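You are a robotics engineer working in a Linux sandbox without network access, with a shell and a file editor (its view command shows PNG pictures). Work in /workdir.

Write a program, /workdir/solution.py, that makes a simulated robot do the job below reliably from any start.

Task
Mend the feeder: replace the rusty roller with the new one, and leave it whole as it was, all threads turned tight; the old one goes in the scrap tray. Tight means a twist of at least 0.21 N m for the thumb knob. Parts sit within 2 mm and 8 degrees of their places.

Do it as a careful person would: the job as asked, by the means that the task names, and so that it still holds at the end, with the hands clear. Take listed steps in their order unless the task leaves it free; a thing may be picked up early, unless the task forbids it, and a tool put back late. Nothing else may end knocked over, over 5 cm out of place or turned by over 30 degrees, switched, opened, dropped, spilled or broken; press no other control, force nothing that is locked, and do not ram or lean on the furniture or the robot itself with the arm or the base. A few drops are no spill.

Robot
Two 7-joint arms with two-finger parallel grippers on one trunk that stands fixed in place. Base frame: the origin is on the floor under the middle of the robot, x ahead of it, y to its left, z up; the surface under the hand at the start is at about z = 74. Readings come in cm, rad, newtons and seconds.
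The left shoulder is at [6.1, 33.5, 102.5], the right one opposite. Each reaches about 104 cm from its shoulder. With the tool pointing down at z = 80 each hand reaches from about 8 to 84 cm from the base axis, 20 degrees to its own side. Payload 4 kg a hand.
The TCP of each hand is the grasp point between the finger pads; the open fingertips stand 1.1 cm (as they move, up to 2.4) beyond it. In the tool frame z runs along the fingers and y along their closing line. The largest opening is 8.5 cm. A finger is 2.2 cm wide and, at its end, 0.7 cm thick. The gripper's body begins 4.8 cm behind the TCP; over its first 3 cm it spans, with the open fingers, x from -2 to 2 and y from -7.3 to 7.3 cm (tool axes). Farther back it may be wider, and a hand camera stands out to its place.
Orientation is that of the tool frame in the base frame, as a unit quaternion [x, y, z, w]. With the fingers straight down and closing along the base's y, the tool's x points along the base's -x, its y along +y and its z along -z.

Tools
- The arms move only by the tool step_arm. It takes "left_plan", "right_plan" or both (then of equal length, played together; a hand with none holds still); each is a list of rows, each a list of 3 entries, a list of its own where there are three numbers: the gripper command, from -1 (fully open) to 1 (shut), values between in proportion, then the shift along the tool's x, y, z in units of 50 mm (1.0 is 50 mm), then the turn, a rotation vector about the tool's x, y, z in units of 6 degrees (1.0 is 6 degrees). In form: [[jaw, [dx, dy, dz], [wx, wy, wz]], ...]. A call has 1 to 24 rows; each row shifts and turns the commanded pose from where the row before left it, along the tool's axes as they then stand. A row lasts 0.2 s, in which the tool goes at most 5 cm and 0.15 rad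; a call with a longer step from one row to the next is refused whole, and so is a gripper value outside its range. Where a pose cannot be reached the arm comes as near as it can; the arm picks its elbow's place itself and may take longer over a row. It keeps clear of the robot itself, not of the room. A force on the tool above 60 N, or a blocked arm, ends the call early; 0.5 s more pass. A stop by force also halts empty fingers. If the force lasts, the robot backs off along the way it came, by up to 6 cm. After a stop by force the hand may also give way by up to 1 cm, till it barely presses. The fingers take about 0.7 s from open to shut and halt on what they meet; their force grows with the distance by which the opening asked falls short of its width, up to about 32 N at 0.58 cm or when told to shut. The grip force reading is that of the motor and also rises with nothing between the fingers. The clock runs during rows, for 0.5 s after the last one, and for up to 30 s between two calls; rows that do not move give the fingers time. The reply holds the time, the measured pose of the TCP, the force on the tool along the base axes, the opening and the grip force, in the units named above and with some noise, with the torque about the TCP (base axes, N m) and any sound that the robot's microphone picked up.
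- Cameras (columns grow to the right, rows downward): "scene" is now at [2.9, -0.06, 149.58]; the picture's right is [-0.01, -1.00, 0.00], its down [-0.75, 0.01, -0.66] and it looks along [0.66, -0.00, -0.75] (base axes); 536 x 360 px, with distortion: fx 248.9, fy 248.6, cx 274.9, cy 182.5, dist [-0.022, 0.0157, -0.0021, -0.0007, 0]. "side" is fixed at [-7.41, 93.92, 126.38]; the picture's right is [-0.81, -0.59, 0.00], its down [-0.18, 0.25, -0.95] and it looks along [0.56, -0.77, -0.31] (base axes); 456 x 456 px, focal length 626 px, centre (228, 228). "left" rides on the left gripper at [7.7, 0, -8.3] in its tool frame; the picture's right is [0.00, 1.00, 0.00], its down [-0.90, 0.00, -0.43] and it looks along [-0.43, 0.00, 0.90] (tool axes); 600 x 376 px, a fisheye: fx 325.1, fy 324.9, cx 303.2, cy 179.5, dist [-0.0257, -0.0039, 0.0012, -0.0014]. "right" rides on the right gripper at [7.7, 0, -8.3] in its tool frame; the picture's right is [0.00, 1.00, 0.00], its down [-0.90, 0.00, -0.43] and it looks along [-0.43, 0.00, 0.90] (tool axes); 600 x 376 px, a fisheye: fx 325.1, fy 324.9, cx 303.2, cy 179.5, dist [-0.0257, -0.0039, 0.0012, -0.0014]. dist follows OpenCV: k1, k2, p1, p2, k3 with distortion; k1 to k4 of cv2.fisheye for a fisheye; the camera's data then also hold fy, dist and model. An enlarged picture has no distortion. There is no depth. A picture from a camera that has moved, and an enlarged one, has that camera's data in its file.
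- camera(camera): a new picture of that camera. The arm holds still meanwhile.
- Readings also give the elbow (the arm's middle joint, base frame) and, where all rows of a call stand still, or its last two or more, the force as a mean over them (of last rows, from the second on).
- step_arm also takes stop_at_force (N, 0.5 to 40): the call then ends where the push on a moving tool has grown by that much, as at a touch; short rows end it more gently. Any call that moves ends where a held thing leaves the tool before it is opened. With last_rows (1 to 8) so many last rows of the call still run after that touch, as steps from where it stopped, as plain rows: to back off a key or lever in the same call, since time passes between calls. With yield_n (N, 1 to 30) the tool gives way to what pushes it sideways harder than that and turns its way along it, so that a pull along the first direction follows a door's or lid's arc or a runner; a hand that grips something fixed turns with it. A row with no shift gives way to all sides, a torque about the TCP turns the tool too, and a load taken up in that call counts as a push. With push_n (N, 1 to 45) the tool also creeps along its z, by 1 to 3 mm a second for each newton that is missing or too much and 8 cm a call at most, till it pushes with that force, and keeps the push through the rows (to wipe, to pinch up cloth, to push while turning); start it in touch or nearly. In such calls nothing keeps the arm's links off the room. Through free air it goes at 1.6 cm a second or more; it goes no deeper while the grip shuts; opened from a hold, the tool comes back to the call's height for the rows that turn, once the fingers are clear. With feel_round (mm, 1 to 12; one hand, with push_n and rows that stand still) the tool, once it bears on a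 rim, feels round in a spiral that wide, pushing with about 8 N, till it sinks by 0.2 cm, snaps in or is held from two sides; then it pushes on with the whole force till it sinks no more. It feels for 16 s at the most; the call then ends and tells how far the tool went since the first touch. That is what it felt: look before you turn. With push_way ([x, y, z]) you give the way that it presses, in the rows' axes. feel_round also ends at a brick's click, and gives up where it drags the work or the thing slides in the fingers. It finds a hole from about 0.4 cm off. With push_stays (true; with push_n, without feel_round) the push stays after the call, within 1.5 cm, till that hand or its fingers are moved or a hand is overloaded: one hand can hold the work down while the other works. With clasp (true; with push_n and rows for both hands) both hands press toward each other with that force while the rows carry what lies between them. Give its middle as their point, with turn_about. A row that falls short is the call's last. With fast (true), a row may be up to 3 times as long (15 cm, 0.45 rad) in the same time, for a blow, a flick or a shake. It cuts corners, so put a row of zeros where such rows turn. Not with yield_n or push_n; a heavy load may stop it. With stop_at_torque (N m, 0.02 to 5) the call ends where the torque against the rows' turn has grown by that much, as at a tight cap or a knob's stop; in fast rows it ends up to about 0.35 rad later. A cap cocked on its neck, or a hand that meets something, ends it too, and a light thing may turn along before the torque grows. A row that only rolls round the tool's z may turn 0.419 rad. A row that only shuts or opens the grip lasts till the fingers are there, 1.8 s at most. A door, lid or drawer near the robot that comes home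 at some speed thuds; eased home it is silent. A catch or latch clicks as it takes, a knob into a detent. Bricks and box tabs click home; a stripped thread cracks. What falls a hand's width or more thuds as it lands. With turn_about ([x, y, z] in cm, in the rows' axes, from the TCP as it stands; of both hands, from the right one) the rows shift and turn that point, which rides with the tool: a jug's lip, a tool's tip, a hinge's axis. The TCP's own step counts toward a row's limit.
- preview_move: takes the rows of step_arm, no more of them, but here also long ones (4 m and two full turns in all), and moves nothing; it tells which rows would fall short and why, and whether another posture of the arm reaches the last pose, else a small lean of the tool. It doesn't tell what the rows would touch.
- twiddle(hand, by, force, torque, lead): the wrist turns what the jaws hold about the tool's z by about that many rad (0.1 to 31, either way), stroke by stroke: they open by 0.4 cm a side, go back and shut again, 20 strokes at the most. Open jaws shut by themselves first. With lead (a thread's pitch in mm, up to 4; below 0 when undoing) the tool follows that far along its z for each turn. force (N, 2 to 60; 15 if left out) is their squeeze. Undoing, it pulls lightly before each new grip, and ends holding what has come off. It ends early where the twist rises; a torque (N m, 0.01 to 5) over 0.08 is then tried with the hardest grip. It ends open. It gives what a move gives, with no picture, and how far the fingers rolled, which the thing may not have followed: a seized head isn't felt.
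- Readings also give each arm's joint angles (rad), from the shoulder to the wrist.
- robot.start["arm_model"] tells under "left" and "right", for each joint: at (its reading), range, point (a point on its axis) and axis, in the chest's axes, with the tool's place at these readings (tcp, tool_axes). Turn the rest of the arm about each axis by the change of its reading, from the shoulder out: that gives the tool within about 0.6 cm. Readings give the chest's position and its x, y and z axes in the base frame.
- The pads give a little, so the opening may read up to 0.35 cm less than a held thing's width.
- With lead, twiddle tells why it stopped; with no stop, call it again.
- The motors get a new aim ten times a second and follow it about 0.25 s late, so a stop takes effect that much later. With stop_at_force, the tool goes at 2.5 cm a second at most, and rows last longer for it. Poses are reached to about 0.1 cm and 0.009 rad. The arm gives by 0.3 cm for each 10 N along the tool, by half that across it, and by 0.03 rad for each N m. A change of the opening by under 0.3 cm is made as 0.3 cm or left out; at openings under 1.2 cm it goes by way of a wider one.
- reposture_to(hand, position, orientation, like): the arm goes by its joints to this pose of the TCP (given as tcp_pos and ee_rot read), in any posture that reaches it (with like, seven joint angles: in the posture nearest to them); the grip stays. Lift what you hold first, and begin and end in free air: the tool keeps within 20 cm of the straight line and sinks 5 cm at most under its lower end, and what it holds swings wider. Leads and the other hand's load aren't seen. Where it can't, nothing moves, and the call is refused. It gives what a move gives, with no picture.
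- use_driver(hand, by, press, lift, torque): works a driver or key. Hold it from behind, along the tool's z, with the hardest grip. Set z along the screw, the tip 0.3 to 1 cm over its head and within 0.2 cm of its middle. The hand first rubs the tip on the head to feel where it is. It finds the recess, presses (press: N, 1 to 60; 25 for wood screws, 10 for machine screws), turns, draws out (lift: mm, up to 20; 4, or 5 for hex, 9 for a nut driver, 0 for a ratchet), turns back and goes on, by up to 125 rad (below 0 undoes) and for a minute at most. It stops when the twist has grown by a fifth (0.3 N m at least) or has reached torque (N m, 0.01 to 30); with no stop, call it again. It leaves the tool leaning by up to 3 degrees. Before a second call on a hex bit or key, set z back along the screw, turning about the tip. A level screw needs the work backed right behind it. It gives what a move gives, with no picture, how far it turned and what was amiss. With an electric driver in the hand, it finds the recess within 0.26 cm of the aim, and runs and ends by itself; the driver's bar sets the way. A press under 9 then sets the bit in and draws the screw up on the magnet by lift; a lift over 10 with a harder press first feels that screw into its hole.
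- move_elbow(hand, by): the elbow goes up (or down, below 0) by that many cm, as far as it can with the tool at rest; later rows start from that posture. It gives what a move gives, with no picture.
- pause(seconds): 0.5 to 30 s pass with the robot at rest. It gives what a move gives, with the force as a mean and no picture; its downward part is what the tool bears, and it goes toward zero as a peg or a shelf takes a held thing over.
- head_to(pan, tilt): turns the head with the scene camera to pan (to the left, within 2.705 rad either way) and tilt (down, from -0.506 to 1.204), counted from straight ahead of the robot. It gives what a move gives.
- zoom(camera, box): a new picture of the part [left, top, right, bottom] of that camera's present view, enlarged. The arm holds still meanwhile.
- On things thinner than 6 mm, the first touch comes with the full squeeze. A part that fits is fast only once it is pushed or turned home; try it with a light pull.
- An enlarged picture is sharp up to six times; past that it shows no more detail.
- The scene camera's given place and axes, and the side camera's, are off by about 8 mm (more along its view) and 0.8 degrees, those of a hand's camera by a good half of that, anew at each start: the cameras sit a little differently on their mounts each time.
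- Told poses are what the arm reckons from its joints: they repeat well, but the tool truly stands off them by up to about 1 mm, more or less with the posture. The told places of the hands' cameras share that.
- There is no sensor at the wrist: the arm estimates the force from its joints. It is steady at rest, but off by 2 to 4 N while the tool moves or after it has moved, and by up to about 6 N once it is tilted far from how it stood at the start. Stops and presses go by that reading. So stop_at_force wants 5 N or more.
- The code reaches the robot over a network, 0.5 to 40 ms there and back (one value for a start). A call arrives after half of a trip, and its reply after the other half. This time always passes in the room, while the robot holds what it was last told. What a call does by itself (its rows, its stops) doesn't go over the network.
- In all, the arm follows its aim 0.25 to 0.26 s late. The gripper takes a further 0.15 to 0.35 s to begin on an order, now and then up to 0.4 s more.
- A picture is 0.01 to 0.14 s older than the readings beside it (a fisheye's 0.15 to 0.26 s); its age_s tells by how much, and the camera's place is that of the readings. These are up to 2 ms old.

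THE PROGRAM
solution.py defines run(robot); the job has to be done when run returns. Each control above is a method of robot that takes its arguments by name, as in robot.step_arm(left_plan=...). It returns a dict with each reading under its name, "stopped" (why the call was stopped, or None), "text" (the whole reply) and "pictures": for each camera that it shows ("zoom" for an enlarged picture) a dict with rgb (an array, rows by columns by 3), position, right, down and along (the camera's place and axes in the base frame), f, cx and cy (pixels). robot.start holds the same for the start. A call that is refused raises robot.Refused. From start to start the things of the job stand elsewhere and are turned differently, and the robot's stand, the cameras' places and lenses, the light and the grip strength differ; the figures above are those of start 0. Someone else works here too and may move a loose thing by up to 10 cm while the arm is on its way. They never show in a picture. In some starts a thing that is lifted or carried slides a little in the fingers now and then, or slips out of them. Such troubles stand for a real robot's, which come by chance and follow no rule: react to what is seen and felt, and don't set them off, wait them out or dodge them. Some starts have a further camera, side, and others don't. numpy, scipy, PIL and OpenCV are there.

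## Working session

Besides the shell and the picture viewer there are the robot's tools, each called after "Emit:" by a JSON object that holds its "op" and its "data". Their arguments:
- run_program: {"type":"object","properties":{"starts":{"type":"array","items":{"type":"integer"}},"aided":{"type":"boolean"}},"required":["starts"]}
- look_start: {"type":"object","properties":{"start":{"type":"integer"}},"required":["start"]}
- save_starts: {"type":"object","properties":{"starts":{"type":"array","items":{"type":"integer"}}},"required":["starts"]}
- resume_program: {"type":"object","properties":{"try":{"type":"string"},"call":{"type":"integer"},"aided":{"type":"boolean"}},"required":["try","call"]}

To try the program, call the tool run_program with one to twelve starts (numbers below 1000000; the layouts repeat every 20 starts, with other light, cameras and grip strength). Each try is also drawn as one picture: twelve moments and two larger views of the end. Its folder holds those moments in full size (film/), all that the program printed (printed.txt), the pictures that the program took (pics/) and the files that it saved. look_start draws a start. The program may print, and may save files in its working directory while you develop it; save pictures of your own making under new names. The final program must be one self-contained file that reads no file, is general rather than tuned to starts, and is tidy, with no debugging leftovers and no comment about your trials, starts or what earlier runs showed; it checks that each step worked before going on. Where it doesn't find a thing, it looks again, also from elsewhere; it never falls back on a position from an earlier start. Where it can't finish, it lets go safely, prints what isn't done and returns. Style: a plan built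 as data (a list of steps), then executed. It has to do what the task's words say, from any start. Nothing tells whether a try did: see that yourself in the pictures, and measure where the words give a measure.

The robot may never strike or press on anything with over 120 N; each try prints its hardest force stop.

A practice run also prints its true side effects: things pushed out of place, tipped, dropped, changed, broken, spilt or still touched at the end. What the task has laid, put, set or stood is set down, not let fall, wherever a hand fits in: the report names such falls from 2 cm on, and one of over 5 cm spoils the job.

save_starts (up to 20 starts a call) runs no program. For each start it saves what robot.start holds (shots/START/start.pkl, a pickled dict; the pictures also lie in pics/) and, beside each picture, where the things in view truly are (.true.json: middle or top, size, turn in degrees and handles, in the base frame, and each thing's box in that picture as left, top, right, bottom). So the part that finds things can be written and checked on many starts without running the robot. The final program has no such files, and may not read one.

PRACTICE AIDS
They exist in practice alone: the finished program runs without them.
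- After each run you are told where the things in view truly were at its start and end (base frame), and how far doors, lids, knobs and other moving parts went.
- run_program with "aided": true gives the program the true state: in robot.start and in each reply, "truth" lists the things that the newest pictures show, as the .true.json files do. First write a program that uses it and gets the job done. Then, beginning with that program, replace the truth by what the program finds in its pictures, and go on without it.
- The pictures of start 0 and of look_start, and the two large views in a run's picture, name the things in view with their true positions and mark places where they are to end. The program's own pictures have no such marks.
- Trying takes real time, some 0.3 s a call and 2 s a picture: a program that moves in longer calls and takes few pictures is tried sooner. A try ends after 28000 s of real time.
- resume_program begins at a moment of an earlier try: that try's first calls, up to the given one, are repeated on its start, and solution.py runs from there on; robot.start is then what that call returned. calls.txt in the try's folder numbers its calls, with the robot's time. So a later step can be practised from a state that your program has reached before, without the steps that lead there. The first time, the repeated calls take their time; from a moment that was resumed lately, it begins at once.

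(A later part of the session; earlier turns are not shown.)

```bash
cd /workdir && wc -l core.py && sed -n 1,420p core.py
```

```text
1431 core.py
"""Mend the feeder: swap its rusty roller for the new one and close it up again.

Lengths are in cm and angles in rad. A pose is a 4x4 matrix, in the base frame unless said otherwise.
Parts are found by their colour and measured by fitting their edges in the hand cameras' pictures.
The job is the list PLAN at the end of this file; a step that goes wrong looks again and starts over.
"""
import copy
import itertools
from collections import namedtuple

import cv2
import numpy as np
from scipy.optimize import least_squares
from scipy.spatial.transform import Rotation


class Trouble(Exception):
    """A step has not worked and may be tried again."""


class Missing(Trouble):
    """A thing has been searched for everywhere in vain."""


# ---------------------------------------------------------------- geometry

X, Y, Z = np.eye(3)
DEGREE = np.pi / 180
DOWN = np.diag([-1.0, 1.0, -1.0])
inverse = np.linalg.inv
norm = np.linalg.norm


def rot(vector):
    return Rotation.from_rotvec(vector).as_matrix()


def frame(position=(0, 0, 0), axes=np.eye(3)):
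    pose = np.eye(4)
    pose[:3, :3], pose[:3, 3] = axes, position
    return pose


def moved(pose, change):
    """The pose shifted by change[:3] and turned by change[3:], in its own axes."""
    return pose @ frame(change[:3], rot(change[3:]))


def spun(pose, angle):
    return pose @ frame(axes=rot(angle * Z))


def raised(pose, height):
    return frame(height * Z) @ pose


def carry(pose, points):
    """Points given in the axes of a pose (or of each of several poses), in the base frame."""
    if pose.ndim == 2:
        return points @ pose[:3, :3].T + pose[:3, 3]
    return points @ pose[:, :3, :3].transpose(0, 2, 1) + pose[:, None, :3, 3]


def difference(pose, goal):
    """The shift and the rotation vector that lead from pose to goal, in the axes of pose."""
    step = inverse(pose) @ goal
    return step[:3, 3], Rotation.from_matrix(step[:3, :3]).as_rotvec()


def flipped(pose):
    return pose @ np.diag([1.0, -1.0, -1.0, 1.0])


def tilt(poses):
    return np.arccos(np.clip(poses[..., 2, 2], -1, 1))


def heading(vector):
    return np.arctan2(vector[..., 1], vector[..., 0])


def wrap(angle):
    return (angle + np.pi) % (2 * np.pi) - np.pi


def angles(count, span=2 * np.pi):
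    return np.arange(count) * span / count


def ramp(value, zero, one):
    return np.clip((value - zero) / (one - zero), 0, 1)


def outward(angle):
    return np.multiply.outer(np.cos(angle), X) + np.multiply.outer(np.sin(angle), Y)


def hand_axes(yaw, lean=np.zeros(3)):
    return rot(lean) @ rot(yaw * Z) @ DOWN


def yaw_and_lean(pose):
    axis = np.cross(-Z, pose[:3, 2])
    lean = axis / max(norm(axis), 1e-9) * np.arctan2(norm(axis), -pose[2, 2])
    return heading((rot(-lean) @ pose[:3, :3] @ DOWN)[:, 0]), lean


def backed(tool, distance):
    """The tool drawn back, as straight up as goes without a shift along the fingers' closing line."""
    way = Z - tool[2, 1] * tool[:3, 1]
    return frame(distance * way / way[2]) @ tool


class Box:
    """An obstacle between two corners, given in the axes of a pose; a round one is the cylinder within them."""

    def __init__(self, pose, low, high, is_round=False):
        self.into, self.low, self.high, self.is_round = inverse(pose), np.array(low), np.array(high), is_round

    def gap(self, points):
        local = carry(self.into, points)
        if self.is_round:
            local[..., 0] = norm(local[..., :2], axis=-1)
        return np.maximum(self.low - local, local - self.high).max(-1)


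# ---------------------------------------------------------------- pictures

WOOD = np.array([0.16, 0.29])
TINTS = {  # how well a pixel fits a colour, from log(R/G), log(G/B) and its brightness against the table's
    'yellow': lambda a, b, light: ramp(b, 0.6, 1.0) * ramp(a, 0.62, 0.48),
    'red': lambda a, b, light: ramp(a - b, 0.3, 0.55),
    'rust': lambda a, b, light: ramp(a, 0.28, 0.42) * ramp(a - b, 0.55, 0.35) * ramp(b - a, 0.35, 0.15),
    'grey': lambda a, b, light: ramp(abs(a) + abs(b), 0.3, 0.16) * ramp(light, 0.25, 0.4),
    'white': lambda a, b, light: ramp(abs(a) + abs(b), 0.3, 0.2) * ramp(light, 1.0, 1.2),
    'wood': lambda a, b, light: ramp(np.hypot(a - WOOD[0], b - WOOD[1]), 0.2, 0.14),
}


def sample(image, uv):
    uv = np.clip(uv, -1e4, 1e4).astype(np.float32)
    return cv2.remap(image, uv[..., 0], uv[..., 1], cv2.INTER_LINEAR, borderMode=cv2.BORDER_REPLICATE)


def plane(xs, ys, z):
    return np.stack(np.broadcast_arrays(xs[:, None], ys[None, :], z), -1)


class View:
    """A picture with its camera. mount corrects the camera's told pose; wood is the table's colour in it."""

    def __init__(self, picture, mount=np.zeros(6), wood=(*WOOD, 100)):
        u, _, v = np.linalg.svd(np.column_stack([picture[key] for key in ('right', 'down', 'along')]))
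        self.told = frame(picture['position'], u @ v)
        self.pose = moved(self.told, mount)
        self.focal = np.array([picture['f'], picture.get('fy', picture['f'])])
        self.middle = np.array([picture['cx'], picture['cy']])
        self.model, self.bend = picture.get('model'), picture.get('dist')
        self.rgb = cv2.GaussianBlur(picture['rgb'].astype(np.float32), (0, 0), 0.9)
        self.size = np.array(self.rgb.shape[1::-1])
        self.colour = np.dstack([-np.diff(np.log(self.rgb + 3)), self.rgb.mean(2)])
        self.wood, self.tints, self.wanted = wood, {}, 1.0

    def changes_since(self, earlier):
        """The view without what looked the same in an earlier picture from the same place."""
        view = copy.copy(self)
        change = abs(np.log((self.rgb + 10) / (earlier.rgb + 10))).max(2)
        view.tints, view.wanted = {}, ramp(change, 0.06, 0.15)
        return view

    def tint(self, name):
        if name not in self.tints:
            a, b = (self.colour[..., :2] - self.wood[:2] + WOOD).transpose(2, 0, 1)
            self.tints[name] = np.float32(TINTS[name](a, b, self.colour[..., 2] / self.wood[2]) * self.wanted)
        return self.tints[name]

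    def pixels(self, points, camera=None):
        camera = self.pose if camera is None else camera
        local = (points - camera[:3, 3]) @ camera[:3, :3]
        xy = local[..., :2] / np.maximum(local[..., 2:], 1e-3)
        radius, k = norm(xy, axis=-1, keepdims=True) + 1e-9, self.bend
        if self.model == 'fisheye':
            angle = np.arctan(radius)
            xy = xy / radius * angle * np.polyval([k[3], k[2], k[1], k[0], 1], angle ** 2)
        elif self.model:
            xy = xy * np.polyval([k[4], k[1], k[0], 1], np.minimum(radius, 1.5) ** 2)
        return xy * self.focal + self.middle

    def shows(self, uv):
        return ((uv > 3) & (uv < self.size - 4)).all(-1)

    def scale(self, point):
        """Pixels per cm at a point."""
        return self.focal[0] / ((point - self.pose[:3, 3]) @ self.pose[:3, 2])

    def map(self, tint, grid):
        uv = self.pixels(grid)
        return sample(self.tint(tint), uv) * self.shows(uv)

    def along_sight(self, points, origin, normal=Z):
        """Where the lines of sight through the points meet a plane."""
        eye = self.pose[:3, 3]
        return eye + (points - eye) * ((origin - eye) @ normal / ((points - eye) @ normal))[..., None]

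    def box_round(self, points):
        uv = self.pixels(points)
        return [int(n) for n in np.r_[np.maximum(uv.min(0), 0), np.minimum(uv.max(0), self.size)]]

    def table_colour(self):
        uv = self.pixels(plane(np.arange(32.0, 62), np.arange(-35.0, 35), TABLE))
        return np.median(sample(self.colour, uv)[self.shows(uv)], axis=0)


# ---------------------------------------------------------------- shapes and their fit to pictures

Edge = namedtuple('Edge', 'point tangent face1 face2 smooth')


def line(start, end, face1, face2, pitch=0.2):
    count = int(norm(end - start) / pitch)
    return [Edge(start + (i + 0.5) / count * (end - start), (end - start) / norm(end - start), face1, face2, False)
            for i in range(count)]


def ring(middle, radius, *slopes):
    """A round edge between two faces, whose normals rise by these slopes."""
    return [Edge(middle + radius * r, np.cross(Z, r), *(r * np.cos(s) + Z * np.sin(s) for s in slopes), False)
            for r in map(outward, angles(max(20, int(radius * 32))))]


def hole(middle, radius):
    slope = np.sign(middle[2]) * np.pi / 2
    return ring(middle, radius, slope, slope)


def wall(heights, radius):
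    return [Edge(z * Z + radius * outward(a), Z, outward(a - np.pi / 48), outward(a + np.pi / 48), True)
            for a in angles(48) for z in heights]


def disc(low, high, radius, chamfer):
    edges = wall(np.linspace(low, high, 6)[1:-1], radius)
    for z, side in ((low, -1), (high, 1)):
        edges += ring(z * Z, radius - chamfer, side * np.pi / 2, side * np.pi / 4)
        edges += ring((z - side * chamfer) * Z, radius, side * np.pi / 4, 0)
    return edges


def block(half, corner=0.0):
    edges = []
    for along, u, v in ((X, Y, Z), (Y, Z, X), (Z, X, Y))[:2 if corner else 3]:
        for face1, face2 in ((u, v), (u, -v), (-u, v), (-u, -v)):
            middle, reach = (face1 + face2) * half, along * half - along * corner
            edges += line(middle - reach, middle + reach, face1, face2)
    return edges


def square_hole(z, half):
    face = np.sign(z) * Z
    return [edge for u, v in ((X, Y), (Y, X), (-X, Y), (-Y, X))
            for edge in line(z * Z + half * (u - 0.9 * v), z * Z + half * (u + 0.9 * v), face, face, 0.08)]


class Match:
    """Edge points of a shape, and where a picture shows an edge next to each."""

    def __init__(self, view, points, found, normals, weights):
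        self.view, self.points, self.found, self.normals, self.weights = view, points, found, normals, weights

    def misses(self, pose, camera=None):
        return ((self.view.pixels(carry(pose, self.points), camera) - self.found) * self.normals).sum(1)


class Shape:
    """Edges and a colour.

    brim: (height, radius); what lies under it only shows where it stands out beyond it
    shiny: it mirrors its surroundings, so that from close by its colour tells nothing
    """

    def __init__(self, tint, edges, brim=None, shiny=False):
        self.tint, self.brim, self.shiny = tint, brim, shiny
        self.points, self.tangents, self.face1, self.face2, self.smooth = map(np.array, zip(*edges))
        self.flush = (self.face1 == self.face2).all(1)

    def colour_in(self, view):
        return np.full(view.rgb.shape[:2], 0.5, np.float32) if self.shiny else view.tint(self.tint)

    def project(self, view, pose):
        """The edge points that face the camera: their places, pixels, normals, and which are on the outline."""
        sight = carry(inverse(pose), view.pose[:3, 3]) - self.points
        sight /= norm(sight, axis=1, keepdims=True)
        facing1, facing2 = (sight * self.face1).sum(1), (sight * self.face2).sum(1)
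        outline = facing1 * facing2 < 0
        seen = outline | ((np.minimum(facing1, facing2) > 0.12 + 0.3 * self.flush) & ~self.smooth)
        if self.brim:
            under = self.brim[0] - self.points[:, 2:]
            covered = norm((self.points + sight * under / sight[:, 2:])[:, :2], axis=1) < self.brim[1]
            seen &= ~((under[:, 0] > 0.05) & covered & ~self.flush)
        uv, along, out = (view.pixels(carry(pose, (self.points + 0.01 * way)[seen]))
                          for way in (0, self.tangents, self.face1 + self.face2))
        normals = (along - uv)[:, ::-1] * [1, -1]
        normals /= norm(normals, axis=1, keepdims=True) + 1e-12
        normals[((out - uv) * normals).sum(1) < 0] *= -1
        return self.points[seen], uv, normals, outline[seen]

    def match(self, view, pose, reach):
        """Look up to reach cm to both sides of each edge; from afar only the coloured outline counts."""
        points, uv, normals, outline = self.project(view, pose)
        rough = reach > 0.25
        used = view.shows(uv) & (outline | (not rough))
        if used.sum() < 12:
            return None
        points, uv, normals, outline = points[used], uv[used], normals[used], outline[used]
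        scale = view.scale(pose[:3, 3])
        reach = max(reach * scale, 2.0)
        pitch = max(0.5, reach / 16)
        gap = max(1, round(1.2 / pitch))
        count = round(reach / pitch) + gap + 1
        offsets = np.arange(-count, count + 1) * pitch
        grid = uv[:, None] + offsets[None, :, None] * normals[:, None]
        aside = 0.04 * scale * (normals[:, ::-1] * [1, -1])[:, None]
        rgb = sum(sample(view.rgb, grid + k * aside) for k in (-1, 0, 1)) / 3
        tint = sample(self.colour_in(view), grid)
        step = norm(rgb[:, 2 * gap:] - rgb[:, :-2 * gap], axis=2) / (rgb.mean((1, 2))[:, None] + 10)
        fall = np.maximum(tint[:, :-2 * gap] - tint[:, 2 * gap:], 0) * outline[:, None]
        offsets = offsets[gap:-gap]
        merit = (np.sqrt(step) * (0.15 if rough else 1) + fall) * np.exp(-0.5 * (offsets / reach) ** 2)
        peak = (step[:, 1:-1] >= step[:, :-2]) & (step[:, 1:-1] >= step[:, 2:])
        merit = merit[:, 1:-1] * (peak | rough)
        i, k = np.arange(len(points)), merit.argmax(1) + 1
        before, top, after = step[i, k - 1], step[i, k], step[i, k + 1]
        fraction = np.clip(0.5 * (after - before) / np.maximum(2 * top - before - after, 1e-6), -0.5, 0.5)
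        found = uv + (offsets[k] + fraction * pitch)[:, None] * normals
        weights = ramp(top, 0.03, 0.15)
        if rough:
            weights = ramp(fall[i, k], 0.1, 0.5) + 0.1 * weights
        return Match(view, points, found, normals / scale, weights * (merit.max(1) > 0))

    def refine(self, view, start, slack, basis, reaches):
        """The pose near start that fits best, and the share of the edges that the picture bears out.

        slack holds the shifts and turns to be expected, along the axes in basis.
        """
        def pose_at(change):
            return frame(start[:3, 3] + basis @ change[:3], rot(basis @ change[3:]) @ start[:3, :3])

        change, stiffness = np.zeros(6), np.array(slack) ** -2.0
        for reach in reaches:
            match = self.match(view, pose_at(change), reach)
            if match is None:
                return start, 0.0
            misses = match.misses(pose_at(change))
            slopes = np.column_stack([match.misses(pose_at(change + 1e-4 * u)) - misses for u in np.eye(6)]) / 1e-4
            step = np.zeros(6)
            for width in np.array([1.0, 0.6, 0.4, 0.3]) * reach:
                weighted = slopes.T * match.weights / (1 + ((misses + slopes @ step) / width) ** 2) ** 2 / reach ** 2
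                step = -np.linalg.solve(weighted @ slopes + np.diag(stiffness), weighted @ misses + stiffness * change)
            change = change + step
        pose = pose_at(change)
        return pose, float(np.mean(match.weights * np.exp(-0.5 * (match.misses(pose) / 0.025) ** 2)))

    def slide(self, view, guesses, reach):
        """Each guess moved level by up to reach cm to where colour and edges agree best; the best come first."""
        scale = view.scale(guesses[0][:3, 3])
        shrink = min(1.0, 14 / scale)
        rgb, tint = (cv2.resize(image, None, fx=shrink, fy=shrink, interpolation=cv2.INTER_AREA)
                     for image in (view.rgb, self.colour_in(view)))
        gx, gy = (cv2.Sobel(np.log(rgb + 10), cv2.CV_32F, *order) / 8 for order in ((1, 0), (0, 1)))
        ways = np.dstack([(gx * gx - gy * gy).sum(2), 2 * (gx * gy).sum(2)])
        ways = cv2.GaussianBlur(ways / ((gx * gx + gy * gy).sum(2, keepdims=True) + 0.003), (0, 0), 0.8)
        layers = np.dstack([2 * tint - 1, ways]).astype(np.float32)
        margin = int(reach * scale * shrink) + 1
        outlines = [((uv + 0.5) * shrink - 0.5, normals)
                    for _, uv, normals, _ in (self.project(view, guess) for guess in guesses)]
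        area = np.mean([cv2.contourArea(cv2.convexHull(uv.astype(np.float32))) for uv, _ in outlines])
        ranked = []
        for guess, (uv, normals) in zip(guesses, outlines):
            corner = np.floor(uv.min(0))
            at = np.round(uv - corner).astype(np.int32)
            size = at.max(0) + 1
            cover = cv2.fillConvexPoly(np.zeros(size[::-1], np.float32), cv2.convexHull(at), 0.5 / area)
            stencil = np.dstack([cover, 0 * cover, 0 * cover])
            twice = 2 * heading(normals)
            np.add.at(stencil, (at[:, 1], at[:, 0]), np.c_[0 * twice, np.cos(twice), np.sin(twice)] / len(at))
            window = cv2.warpAffine(layers, np.c_[np.eye(2), margin - corner], tuple(size + 2 * margin))
            _, score, _, best = cv2.minMaxLoc(cv2.matchTemplate(window, stencil, cv2.TM_CCORR))
            place = guess[:3, 3] + view.pose[:3, :2] @ (np.array(best) - margin) / (shrink * scale)
            ranked.append((score, frame(view.along_sight(place, guess[:3, 3]), guess[:3, :3])))
        return [pose for _, pose in sorted(ranked, key=lambda entry: -entry[0])]

    def fits(self, view, guesses, reach, slack, basis=np.eye(3), tries=3):
        """Poses, each with its quality, that can be had from the best few of these guesses."""
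        return [self.refine(view, start, slack, basis, reaches)
                for start in self.slide(view, guesses, reach)[:tries]
                for reaches in ((0.5, 0.3, 0.15, 0.08, 0.05, 0.04), (0.15, 0.08, 0.05, 0.04))]

    def measure(self, *arguments, **options):
        return max(self.fits(*arguments, **options), key=lambda fit: fit[1])

    def likeness(self, view, pose, quality):
        """The quality of a fit, lessened where the colour is missing inside the outline or goes on outside it."""
        _, uv, normals, outline = self.project(view, pose)
        aside = 0.25 * view.scale(pose[:3, 3]) * normals
        inner, outer = (sample(view.tint(self.tint), (uv + side * aside)[None, outline]).mean() for side in (-1, 1))
        quality *= view.shows(uv).mean()
        return quality if self.shiny else quality * ramp(inner, 0.1, 0.5) - 0.2 * outer


def calibrate(shape, views, poses, target, height_slack):
    """A hand camera's mount and the pose of a level shape, from its fits in views from several sides."""
    matches = [shape.match(view, pose, 0.05) for view, pose in zip(views, poses)]
    weights = [match.weights * (abs(match.misses(pose)) < 0.025) for match, pose in zip(matches, poses)]

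    def placed(x):
        return frame(target[:3, 3] + x[6:9], rot(x[9] * Z) @ target[:3, :3])

    def errors(x):
        terms = [x[:3] / 0.5, x[3:6] / 0.008, x[6:10] / [5, 5, height_slack, 1]]
        for match, weight, play in zip(matches, weights, x[10:].reshape(-1, 6)):
```

```bash
cd /workdir && sed -n 420,900p core.py
```

```text
        for match, weight, play in zip(matches, weights, x[10:].reshape(-1, 6)):
            misses = match.misses(moved(placed(x), play), moved(match.view.told, x[:6]))
            terms += [misses * weight / 0.04, play[:3] / 0.03, play[3:] / 0.002]
        return np.concatenate(terms)

    x = least_squares(errors, np.zeros(10 + 6 * len(views)), x_scale='jac').x
    if abs(x[10:].reshape(-1, 6)[:, :3]).max() > 0.15:
        raise Trouble('the views of the bar disagree')
    return x[:6], placed(x)


# ---------------------------------------------------------------- the things of the job

TABLE = 74.0          # roughly; the height is felt at the knob
BAR_HEIGHT = 7.3      # of the mounted bar's middle over the table
TIGHT = 0.21          # N m
PITCH = 1.0           # mm, of the stud's thread
THREAD = 0.6          # how far the knob runs down it
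TRAY_FLOOR = 0.4
LEAFLET_LEAN = 0.4
WORK_AREA = np.arange(22, 92, 0.25), np.arange(-52, 52, 0.25)
GOOD_FIT = 0.5

LEVEL = (0.5, 0.5, 0.1, 0.005, 0.005, 0.15)
NEARLY_LEVEL = (0.5, 0.5, 0.5, 0.04, 0.04, 0.15)
CLOSE = (0.1, 0.1, 0.1, 0.02, 0.02, 0.02)
TUMBLED = (1, 1, 2, 0.3, 0.3, 0.3)

BAR_EDGES = block(np.array([6, 1.2, 0.4])) + [
    edge for z in (-0.4, 0.4) for x, radius in ((-4.8, 0.335), (0, 0.435), (4.8, 0.335))
    for edge in hole(x * X + z * Z, radius)]
BAR = Shape('yellow', BAR_EDGES)
BAR_BESIDE_KNOB = Shape('yellow', [edge for edge in BAR_EDGES if edge.point[0] < 2.5])
GROOVES = [edge for z in (-0.39, -0.2, 0.2, 0.39) for edge in ring(z * Z, 2.0, 0, 0)]
ROLLER_EDGES = disc(-0.7, 0.7, 2.0, 0.08) + GROOVES + square_hole(0.7, 0.635) + square_hole(-0.7, 0.635)
RUSTY_ROLLER, NEW_ROLLER = Shape('rust', ROLLER_EDGES), Shape('grey', ROLLER_EDGES, shiny=True)
KNOB = Shape('red', disc(-0.3, 0.8, 1.49, 0.09) + hole(0.8 * Z, 0.325) + hole(-0.8 * Z, 0.325)
             + wall((-0.45, -0.6, -0.75), 0.76) + ring(-0.8 * Z, 0.76, -np.pi / 2, 0), brim=(-0.3, 1.49))
TRAY = Shape('red', block(np.array([6, 4.5, 1.4]), corner=1.2))

FEEDER = (  # x, y, turn, half length, half width (None: round), top; in the mounted bar's axes, x toward the knob
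    (0, 3.3, 0, 7.05, 6.2, -2.7),         # deck
    (-11.9, 6.2, 0, 4.9, 2.2, -2.7),      # motor
    (0, 3.35, 0, 8.4, 6.45, -6.8),        # foot
    (6.3, 2.05, 0, 0.65, 0.65, -0.5),     # wire guides
    (-6.3, 2.05, 0, 0.65, 0.65, -0.5),
    (5.75, 2.05, 0, 1.8, 0.3, -0.95),
    (-5.75, 2.05, 0, 1.8, 0.3, -0.95),
    (4.8, 0, 0, 0.55, None, -0.4),        # post with the stud
    (4.8, 0, 0, 0.3, None, 1.7),
    (-4.8, 0, 0, 0.55, None, -0.4),       # post with the pin
    (-4.8, 0, 0, 0.3, None, 0.9),
    (0, 0, 0, 1.2, None, -1.9),           # shaft
    (0, 0, 0, 0.8, None, -0.5),
    (0, 0, 0, 0.4, None, 0.2),
    (-0.25, 6.95, 0, 1.65, None, -0.3),   # idler and its lever
    (0, 7.0, 0.41, 6.3, 0.5, -1.9),
    (-5.45, 4.7, 0, 0.8, None, -1.7),
)


class Part:
    """A loose thing. It is gripped square to its x axis or, if it is round, across any diameter.

    turns: in how many ways it can be turned about z and look the same (0: any)
    seat: its place in the axes of the mounted bar; entry: how far it is lifted till it is off that seat
    """

    def __init__(self, name, shape, half, turns, seat=None, entry=None):
        self.name, self.shape, self.half, self.turns = name, shape, np.array(half), turns
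        self.seat, self.entry = seat, entry
        self.round, self.two_faced, self.width = half[0] == half[1], not shape.brim, 2 * half[1]
        self.pose = None      # where it was last
        self.lost = True      # whether it has to be looked for
        self.scene = None     # the scene when it was first looked for
        self.home = None      # where it belongs on the feeder
        self.hand = None      # the hand that holds it
        self.grip = None      # its pose in that hand's axes
        self.misses = 0       # how often the fingers have failed to get it

    def alike(self, pose):
        return [spun(pose, angle) for angle in angles(self.turns or 12)]

    def headings(self):
        """Turns about z that cover all its looks, closely enough to start a fit from."""
        return angles(6 if self.round else 36, 2 * np.pi / self.turns) if self.turns else [0.0]

    def tumbles(self):
        """Axes that cover all the ways in which it may have fallen, as closely."""
        tilts = np.arange(0, np.pi / 2 if self.two_faced else np.pi, 0.31)
        ways = [rot(angle * outward(way)) @ rot(yaw * Z) for angle in tilts
                for way in angles(1 + int(18 * np.sin(angle))) for yaw in self.headings()[::2]]
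        return [axes for axes in ways if self.round or abs(axes[2, 0]) < 0.7]

    def outline(self):
        return self.shape.points[::max(1, len(self.shape.points) // 40)]

    def underside(self, poses):
        return carry(poses, self.shape.points)[..., 2].min(-1)

    def grips(self):
        """Its possible poses in the tool's axes, and what each costs.

        The best has the fingers square on its middle, with their tips just short of its underside.
        """
        tools = []
        for roll in angles(2 if self.round else 12):
            face, depth = frame(axes=rot(roll * X)), abs(rot(roll * X)[2]) @ self.half
            shifts = [(x, 0, z) for x in ((0,) if self.round else (0, -2.4, 2.4, -4.2, 4.2))
                      for z in (0, 0.2, 0.45, 1.0) if z < depth]
            odd = 3 * abs(np.sin(2 * roll)) + 2 * abs(np.sin(roll))
            for lean in np.arange(-6, 7) * 0.13:
                height = 0.17 + (1.1 - 0.8 * abs(lean)) * abs(np.sin(lean)) - depth
                tool = frame(height * Z, rot(lean * Y) @ DOWN) @ frame((0.8 * lean, 0, -FINGERTIP))
                tools += [(face @ frame(shift) @ tool, odd + 0.6 * abs(shift[0]) + 5 * shift[2]) for shift in shifts]
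            if self.round:
                tools += [(face @ frame(axes=rot(lean * Y) @ DOWN) @ frame((0.7 - FINGERTIP) * Z), 1.5)
                          for lean in (-1.56, -1.3, -1.04, 1.04, 1.3, 1.56)]
        grips = [(spun(inverse(tool), yaw), cost) for tool, cost in tools for yaw in angles(24 if self.round else 2)]
        return map(np.array, zip(*grips))

    def opening(self, grips):
        """How far the fingers open to pass it."""
        return 2 * PLAY + (self.width if self.round else 2 * abs(grips[..., 1, 1:3]) @ self.half[1:])

    def face_up(self, grip):
        """If its two faces are alike, the one toward the hand counts as the upper."""
        return flipped(grip) if self.two_faced and grip[2, 2] > 0 else grip

    def held_square(self):
        return abs(self.grip[1, 2]) < 0.15

    def resembles(self, pose, other, within):
        """Whether two poses are the same, as far as its shape can tell."""
        shift, turn = min((difference(alike, other) for alike in self.alike(pose)), key=lambda d: norm(d[1]))
        return norm(shift) < within and norm(turn[:3 if self.turns else 2]) < 6 * DEGREE

    def is_at(self, place, within=0.15):
        return not (self.lost or self.hand) and self.resembles(place, self.pose, within)


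def find_spots(view, part, height, allowed):
    """Poses at that height where the part's colour fills its footprint and not its surroundings, with scores."""
    grid = plane(*WORK_AREA, height)
    tint = view.map(part.shape.tint, grid)
    steps = np.arange(-8, 8.1, 0.25)
    yaws = [0.0] if part.round else angles(24, np.pi)
    scores = []
    for yaw in yaws:
        local = plane(steps, steps, 0.0) @ rot(yaw * Z)
        out = norm(local, axis=-1) - part.half[0] if part.round else (abs(local) - part.half)[..., :2].max(-1)
        inside, border = out < 0, (out > 0.6) & (out < 1.8)
        scores.append(cv2.filter2D(tint, -1, inside / inside.sum() - border / border.sum()))
    score, best_yaw = np.max(scores, 0) * allowed(grid), np.argmax(scores, 0)
    spots = []
    while score.max() > 0.25 and len(spots) < 3:
        at = np.unravel_index(score.argmax(), score.shape)
        spots.append((score[at], frame(grid[at], rot(yaws[best_yaw[at]] * Z))))
        score[norm(grid - grid[at], axis=-1) < part.half[0] + 3] = 0
    return spots


def find_leaflets(view, table):
    """Large white sheets that stand on the table and lean back, as obstacles."""
    grid = plane(np.arange(40, 135, 0.5), np.arange(-55, 75, 0.5), table)
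    white = cv2.morphologyEx(np.uint8(view.map('white', grid) > 0.5), cv2.MORPH_OPEN, np.ones((2, 2)))
    sheets = []
    for contour in cv2.findContours(white, cv2.RETR_EXTERNAL, cv2.CHAIN_APPROX_SIMPLE)[0]:
        hull = cv2.approxPolyDP(cv2.convexHull(contour), 1.5, True)[:, 0]
        if cv2.contourArea(hull) < 2400:
            continue
        corners = grid[hull[:, 1], hull[:, 0]]
        sides, middles = np.roll(corners, -1, 0) - corners, (np.roll(corners, -1, 0) + corners) / 2
        front = np.argmax(abs(sides[:, 1]) * (middles[:, 0] < corners[:, 0].min() + 10))
        along = sides[front] / norm(sides[front]) * -np.sign(sides[front, 1])
        back = rot(-LEAFLET_LEAN * along) @ np.cross(Z, along)
        sheet = frame(middles[front], np.column_stack([along, back, np.cross(along, back)]))
        face = carry(inverse(sheet), view.along_sight(corners, middles[front], back))
        sheets.append(Box(sheet, (face[:, 0].min() - 0.5, -0.5, 0), (face[:, 0].max() + 0.5, 12, 31)))
    return sheets


# ---------------------------------------------------------------- a hand

FINGERTIP = 2.42      # beyond the TCP, when the fingers hold a part
WRIST = 31.0          # behind the TCP
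UPPER_ARM, FOREARM = 42.1, 31.4
PLAY = 0.35           # between each finger and a part that it passes
EMPTY = 0.45          # fingers that shut farther hold nothing
STILL = [[0, 0, 0], [0, 0, 0]]


def hand_outline(opening):
    """Points on the fingers, the gripper's body and its camera, in the tool's axes, for one or many openings."""
    profile = ((FINGERTIP, 0), (FINGERTIP, 0.7), (1.5, 0.7), (0.5, 1.0), (-1.2, 1.6), (-3.0, 3.0), (-4.8, 4.5))
    fingers = [(x, y, z) for z, y in profile for x in (-1.1, -0.55, 0, 0.55, 1.1)]
    finger = np.array(fingers) + np.multiply.outer(opening, Y / 2)[..., None, :]
    finger[..., 1] = finger[..., 1].clip(0, 7.3)
    body = [(x, y, -7.8) for x in (-2, 0, 2) for y in (-7.3, 7.3)]
    body += [5 * outward(angle) + z * Z for angle in angles(8) for z in (-9, -15, -22, -WRIST)]
    body += [(x, y, z) for x in (6, 10) for y in (-2.5, 2.5) for z in (-7, -12)]
    return np.concatenate([finger, finger * (1, -1, 1), body + 0 * finger[..., :1, :]], -2)


class Hand:
    def __init__(self, robot, side):
        self.robot, self.side, self.sign = robot, side, 1 if side == 'left' else -1
        self.reading = robot.start
        self.jaw, self.part, self.parked = -1.0, None, False
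        self.lens = View(robot.start['pictures'][side])
        self.camera = inverse(self.pose) @ self.lens.told
        self.mount, self.wood = np.zeros(6), self.lens.table_colour()
        self.shoulder = np.add(robot.start['chest position'], robot.start['arm_model'][side]['point'][1])
        self.berth = frame(self.shoulder * [1, 1, 0] + (38, 2 * self.sign, TABLE + 23),
                           hand_axes(self.sign * np.pi / 2))
        self.barred = []      # goals that it did not get to

    def read(self, key):
        return self.reading[f'{self.side}_{key}']

    @property
    def pose(self):
        return frame(self.read('tcp_pos'), Rotation.from_quat(self.read('ee_rot')).as_matrix())

    def outline(self):
        points = hand_outline(self.read('grip_width'))
        return np.vstack([points, carry(self.part.grip, self.part.outline())]) if self.part else points

    def arm(self, poses):
        """From the shoulder to the wrist."""
        return poses[..., :3, 3] - WRIST * poses[..., :3, 2] - self.shoulder

    def forearm(self, poses):
        """With the elbow up: the direction of the forearm and the one under it, in the tool's axes."""
        arm = self.arm(poses)
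        stretch, out = norm(arm, axis=-1, keepdims=True), outward(heading(arm))
        fold = np.arccos(np.clip((stretch ** 2 + FOREARM ** 2 - UPPER_ARM ** 2) / (2 * stretch * FOREARM), -1, 1))
        slope = np.arcsin(arm[..., 2:] / stretch) - fold
        return [np.einsum('...i,...ij->...j', out * np.cos(angle) + Z * np.sin(angle), poses[..., :3, :3])
                for angle in (slope, slope - np.pi / 2)]

    def roll(self, poses):
        """How far the last joint is wound; it runs from just over 0 to just under a full turn."""
        return self.sign * heading(-self.forearm(poses)[0]) % (2 * np.pi)

    def strain(self, poses):
        """How awkward each pose is for the arm; infinite where it is out of reach."""
        arm, (ahead, under), roll = self.arm(poses), self.forearm(poses), self.roll(poses)
        excess = np.array([
            (norm(arm, axis=1) - 66) / 3,                                   # stretched
            (32 - norm(arm[:, :2], axis=1)) / 5, (20 - arm[:, 0]) / 4,      # close to the body
            (self.sign * arm[:, 1] - 2) / 3,                                # out to its side
            (-self.sign * poses[:, 1, 3] - 20) / 2,                         # over on the other's side
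            (0.55 - under[:, 2]) / 0.15, (-0.2 - ahead[:, 2]) / 0.1,        # wrist bent
            (abs(roll - np.pi) - 2.6) / 0.17,                               # wrist wound up
            (np.pi - tilt(poses)) / 0.5, abs(poses[:, 2, 1]) / 0.3]).clip(0)  # leaning
        strain = (excess ** 2).sum(0) + 0.05 * (roll - 1.3) ** 2
        for goal in self.barred:
            strain += 30 * (norm((poses - goal) * [1, 1, 1, 0.1], axis=(1, 2)) < 0.6)
        return np.where(excess.max(0) > 2, np.inf, strain)

    def call(self, control, **arguments):
        self.reading, self.parked = getattr(self.robot, control)(**arguments), False
        if self.part and (self.read('grip_width') < EMPTY or 'left the tool' in (self.reading['stopped'] or '')):
            part = self.part
            self.let_go()
            part.lost = True
            raise Trouble(f'the {part.name} has slipped out of the fingers')
        return self.reading['stopped']

    def play(self, steps, **options):
        return self.call('step_arm', **{f'{self.side}_plan': [[self.jaw, *step] for step in steps]}, **options)

    def path(self, start, goal, pace):
        """Poses on the straight way to the goal, turning the way round that the wrist allows."""
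        (yaw0, lean0), (yaw1, lean1) = yaw_and_lean(start), yaw_and_lean(goal)
        turn = wrap(yaw1 - yaw0)
        if abs(turn) > 0.1 or norm(goal[:3, 3] - start[:3, 3]) > 8:
            wound = np.pi - self.read('joint angles')[6]
            needed = self.sign * (self.roll(goal) - wound) + wrap(heading(self.arm(goal)) - heading(self.arm(start)))
            turn = needed + wrap(turn - needed)
        shift = goal[:3, 3] - start[:3, 3]
        count = int(max(norm(shift) / pace, (abs(turn) + norm(lean1 - lean0)) / 0.14)) + 1
        return [frame(start[:3, 3] + t * shift, hand_axes(yaw0 + t * turn, lean0 + t * (lean1 - lean0)))
                for t in np.arange(1, count + 1) / count]

    def move(self, *goals, pace=3.0, rest=0, **options):
        """Go through the goals at pace cm a row. With options for step_arm, tell whether a touch ended it."""
        poses = [self.pose]
        for goal in goals:
            poses += self.path(poses[-1], goal, pace)
        steps = [[list(shift / 5), list(turn / (6 * DEGREE))] for shift, turn in map(difference, poses, poses[1:])]
        steps += [STILL] * rest
        for first in range(0, len(steps), 24):
            stopped = self.play(steps[first:first + 24], **options)
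            if stopped and options:
                return True
            if stopped or 'out of reach' in self.reading['text']:
                self.barred.append(goals[-1])
                raise Trouble(f'the {self.side} arm did not get there: {stopped or "out of reach"}')
        return False

    def settle(self, goal):
        """Work off what is left of the way to a goal that is close."""
        for share in (0.7, 0.5, 0.4, 0.3):
            shift, turn = difference(self.pose, goal)
            if norm(shift[:2]) < 0.055 and norm(turn) < 0.012:
                break
            self.move(moved(self.pose, share * np.r_[shift, turn]), pace=0.5, rest=1)

    def unwind(self, goal):
        """Go to a goal in free air by the joints, into the posture with the elbow up."""
        like = [-self.sign * heading(self.arm(goal)), 0.3, 0, 1.7, 0, 1.1, np.pi - self.roll(goal)]
        if self.call('reposture_to', hand=self.side, position=list(goal[:3, 3]), like=like,
                     orientation=list(Rotation.from_matrix(goal[:3, :3]).as_quat())):
            raise Trouble(f'the {self.side} arm was stopped on its way')

    def tuck_elbow(self):
        """Keep the elbow from standing out to the side, where the room may be."""
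        if self.sign * (self.read('elbow')[1] - self.shoulder[1]) > 5:
            self.call('move_elbow', hand=self.side, by=15)

    def open(self, width):
        self.jaw = float(np.clip(1 - 2 * width / 8.5, -1, 1))
        if abs(self.read('grip_width') - width) > 0.15:
            self.play([STILL] * 2)

    def loosen(self):
        """Open the fingers a little, if they are shut."""
        if self.jaw == 1:
            self.open(self.read('grip_width') + 2 * PLAY + 0.1)

    def twiddle(self, way, torque):
        """Screw what is between the fingers on (way 1) or off (way -1) for a while, and tell why that ended."""
        stopped = self.call('twiddle', hand=self.side, by=25 * way, lead=PITCH * way, force=20, torque=torque)
        self.jaw = 1 - self.read('grip_width') / 4.25
        return stopped or ''

    def twists(self, count, turn):
        """Roll on clockwise in count steps, and read the twist against that after each."""
        readings = []
        for _ in range(count):
            self.play([[[0, 0, 0], [0, 0, turn / (24 * DEGREE)]]] * 4 + [STILL] * 2)
            readings.append(self.read('ft_torque')[2])
        return np.array(readings)

    def hold(self, part):
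        """Take note that the fingers have the part."""
        self.jaw, self.part, part.hand, part.misses = 1.0, part, self, 0
        part.grip = part.face_up(inverse(self.pose) @ part.pose)
        part.grip[1, 3] = 0

    def let_go(self):
        part = self.part
        part.pose, part.hand, self.part = self.pose @ part.grip, None, None

    def zoom(self, point, span):
        """A view of the span cm round a point. The arm has to be at rest."""
        camera = self.pose @ self.camera
        half = int(np.clip(self.lens.focal[0] * span / norm(point - camera[:3, 3]), 50, self.lens.size[1] / 2))
        middle = np.clip(self.lens.pixels(point, camera), half, self.lens.size - half).astype(int)
        box = [int(n) for n in np.r_[middle - half, middle + half]]
        return View(self.robot.zoom(camera=self.side, box=box)['pictures']['zoom'], self.mount, self.wood)

    def picture(self):
        return View(self.robot.camera(camera=self.side)['pictures'][self.side], self.mount, self.wood)


# ---------------------------------------------------------------- the job

HOVER = 4.5           # height over a grip or a place from which it is looked at and approached


class Job:
    def __init__(self, robot):
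        self.robot = robot
        self.hands = [Hand(robot, 'right'), Hand(robot, 'left')]
        self.knob = Part('knob', KNOB, (1.5, 1.5, 0.8), 0, (4.8, 0, 1.2), 1.4)
        self.bar = Part('bar', BAR, (6, 1.2, 0.4), 2, (0, 0, 0), 2.2)
        self.rusty = Part('rusty roller', RUSTY_ROLLER, (2, 2, 0.7), 4, (0, 0, -1.2), 2.3)
        self.new = Part('new roller', NEW_ROLLER, (2, 2, 0.7), 4, (0, 0, -1.2), 2.3)
        self.tray = Part('scrap tray', TRAY, (6, 4.5, 1.4), 2)
        self.parts = [self.knob, self.bar, self.rusty, self.new]
        self.table, self.feeder, self.leaflets, self.room = TABLE, [], [], None
        self.undone = False
        self.rolls = itertools.cycle((0.6, 2.7, 1.3, 3.6, 5.0))
        self.scene_lens = View(robot.start['pictures']['scene'])
        self.scene_mount, self.scene_wood = np.zeros(6), self.scene_lens.table_colour()

    # ---- keeping clear

    def obstacles(self, but):
        """The table, and then all that is known to stand on it and the hands' berths, but for some of these."""
        boxes = [Box(frame(), (-500, -500, 0), (500, 500, self.table))] + self.feeder + self.leaflets
        boxes += [Box(part.pose, -part.half, part.half, part.round) for part in self.parts
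                  if part not in but and not part.lost and not part.hand]
        boxes += [Box(hand.berth, (-9, -11, -45), (13, 11, 5)) for hand in self.hands if hand not in but]
        if self.tray.pose is not None and self.tray not in but:
            half = self.tray.half
            sides = ((X, 0.5), (Y, 0.5), (Z, TRAY_FLOOR / 2))
            boxes += [Box(self.tray.pose, -half, half - axis * (2 * half - thick)) for axis, thick in sides]
            boxes += [Box(self.tray.pose, axis * (2 * half - thick) - half, half) for axis, thick in sides[:2]]
        return boxes

    def gaps(self, poses, outline, *but):
        """The distance from the outline, at each pose, to each obstacle."""
        points = carry(poses, outline)
        return np.array([box.gap(points).min(-1) for box in self.obstacles(but)])

    def effort(self, hand, poses, opening, part=None, hover=HOVER):
        """How awkward and how tight each pose is, with or round the part; infinite where it cannot be taken."""
        effort = np.maximum(hand.strain(poses), hand.strain(raised(poses, hover)))
        possible = np.isfinite(effort)
        gaps = self.gaps(poses[possible], hand_outline(np.broadcast_to(opening, len(poses))[possible]), hand, part)
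        clear = (gaps[0] > 0.05) & (gaps[1:] > 0.12 + 0.15 * (part.misses if part else 0)).all(0)
        effort[possible] += np.where(clear, 2 * (ramp(gaps, 1.2, 0) ** 2).sum(0), np.inf)
        return effort

    def travel(self, hand, goal):
        """Go to the goal while the other hand is parked."""
        for other in self.hands:
            if other is not hand and not other.parked:
                self.park(other)
        self.cross(hand, goal)

    def cross(self, hand, goal):
        """Go to the goal, no higher than it takes to pass over what is in the way."""
        hand.tuck_elbow()
        start, outline, routes = hand.pose, hand.outline(), []
        margin = 1.5 if norm(goal[:2, 3] - start[:2, 3]) > 2 else 0.5
        for height in np.arange(min(start[2, 3], goal[2, 3], self.table + 23), self.table + 24):
            ends = [raised(pose, max(0, height - pose[2, 3])) for pose in (start, goal)]
            gaps = self.gaps(np.array(hand.path(*ends, 1.0)), outline, hand)
            routes.append((round(min(gaps.min(), gaps[0].min() / 2.5), 2), ends))
            if routes[-1][0] > margin:
                break
        clearance, ends = max(routes, key=lambda route: route[0])
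        if clearance < min(0, self.gaps(start[None], outline, hand).min()) - 0.1:
            hand.barred.append(goal)
            raise Trouble(f'the way of the {hand.side} hand is not clear')
        hand.move(*ends, goal, rest=3)

    def park(self, hand):
        """Move the hand to its own side, out of the other's way and out of the scene camera's view."""
        goal = hand.berth
        if hand.pose[2, 3] < goal[2, 3] + 4 or hand.pose[0, 3] > 56:
            self.cross(hand, goal)
        if norm(hand.pose[:3, 3] - goal[:3, 3]) > 1 or norm(hand.read('joint angles')[2:5:2]) > 1:
            hand.unwind(goal)
        hand.parked = True

    # ---- looking

    def scene(self):
        for hand in self.hands:
            if not hand.parked:
                self.park(hand)
        box = self.scene_lens.box_round(plane(np.array([25, 135]), np.array([-52, 52]), self.table).reshape(-1, 3))
        return View(self.robot.zoom(camera='scene', box=box)['pictures']['zoom'], self.scene_mount, self.scene_wood)

    def viewpoint(self, hand, point, distance, roll=None):
        """The easiest pose, and its effort, from which the hand's camera sees the point ahead of the fingers."""
        bearing = heading(point - hand.shoulder)
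        sight = hand.camera[:3, 3] + distance * (np.cos(0.26) * Z - np.sin(0.26) * X)
        rolls = angles(18) if roll is None else [roll]
        axes = [hand_axes(bearing + hand.sign * roll, lean * outward(bearing - np.pi / 2))
                for roll in rolls for lean in np.arange(-0.39, 0.8, 0.13)]
        poses = np.array([frame(point - a @ sight, a) for a in axes])
        effort = self.effort(hand, poses, 8.5, hover=0) + 0.2 * abs(hand.roll(poses) - hand.roll(hand.pose))
        return poses[effort.argmin()], effort.min()

    def look(self, point, distance, hands=None, roll=None):
        """Bring the camera of the hand that has it easiest over the point, and return that hand."""
        choices = [(hand, *self.viewpoint(hand, point, distance, roll)) for hand in hands or self.hands]
        hand, pose, effort = min(choices, key=lambda choice: choice[2] + 2 * choice[0].parked)
        if not np.isfinite(effort):
            return None
        self.travel(hand, pose)
        return hand

    def spots(self, view, part):
```

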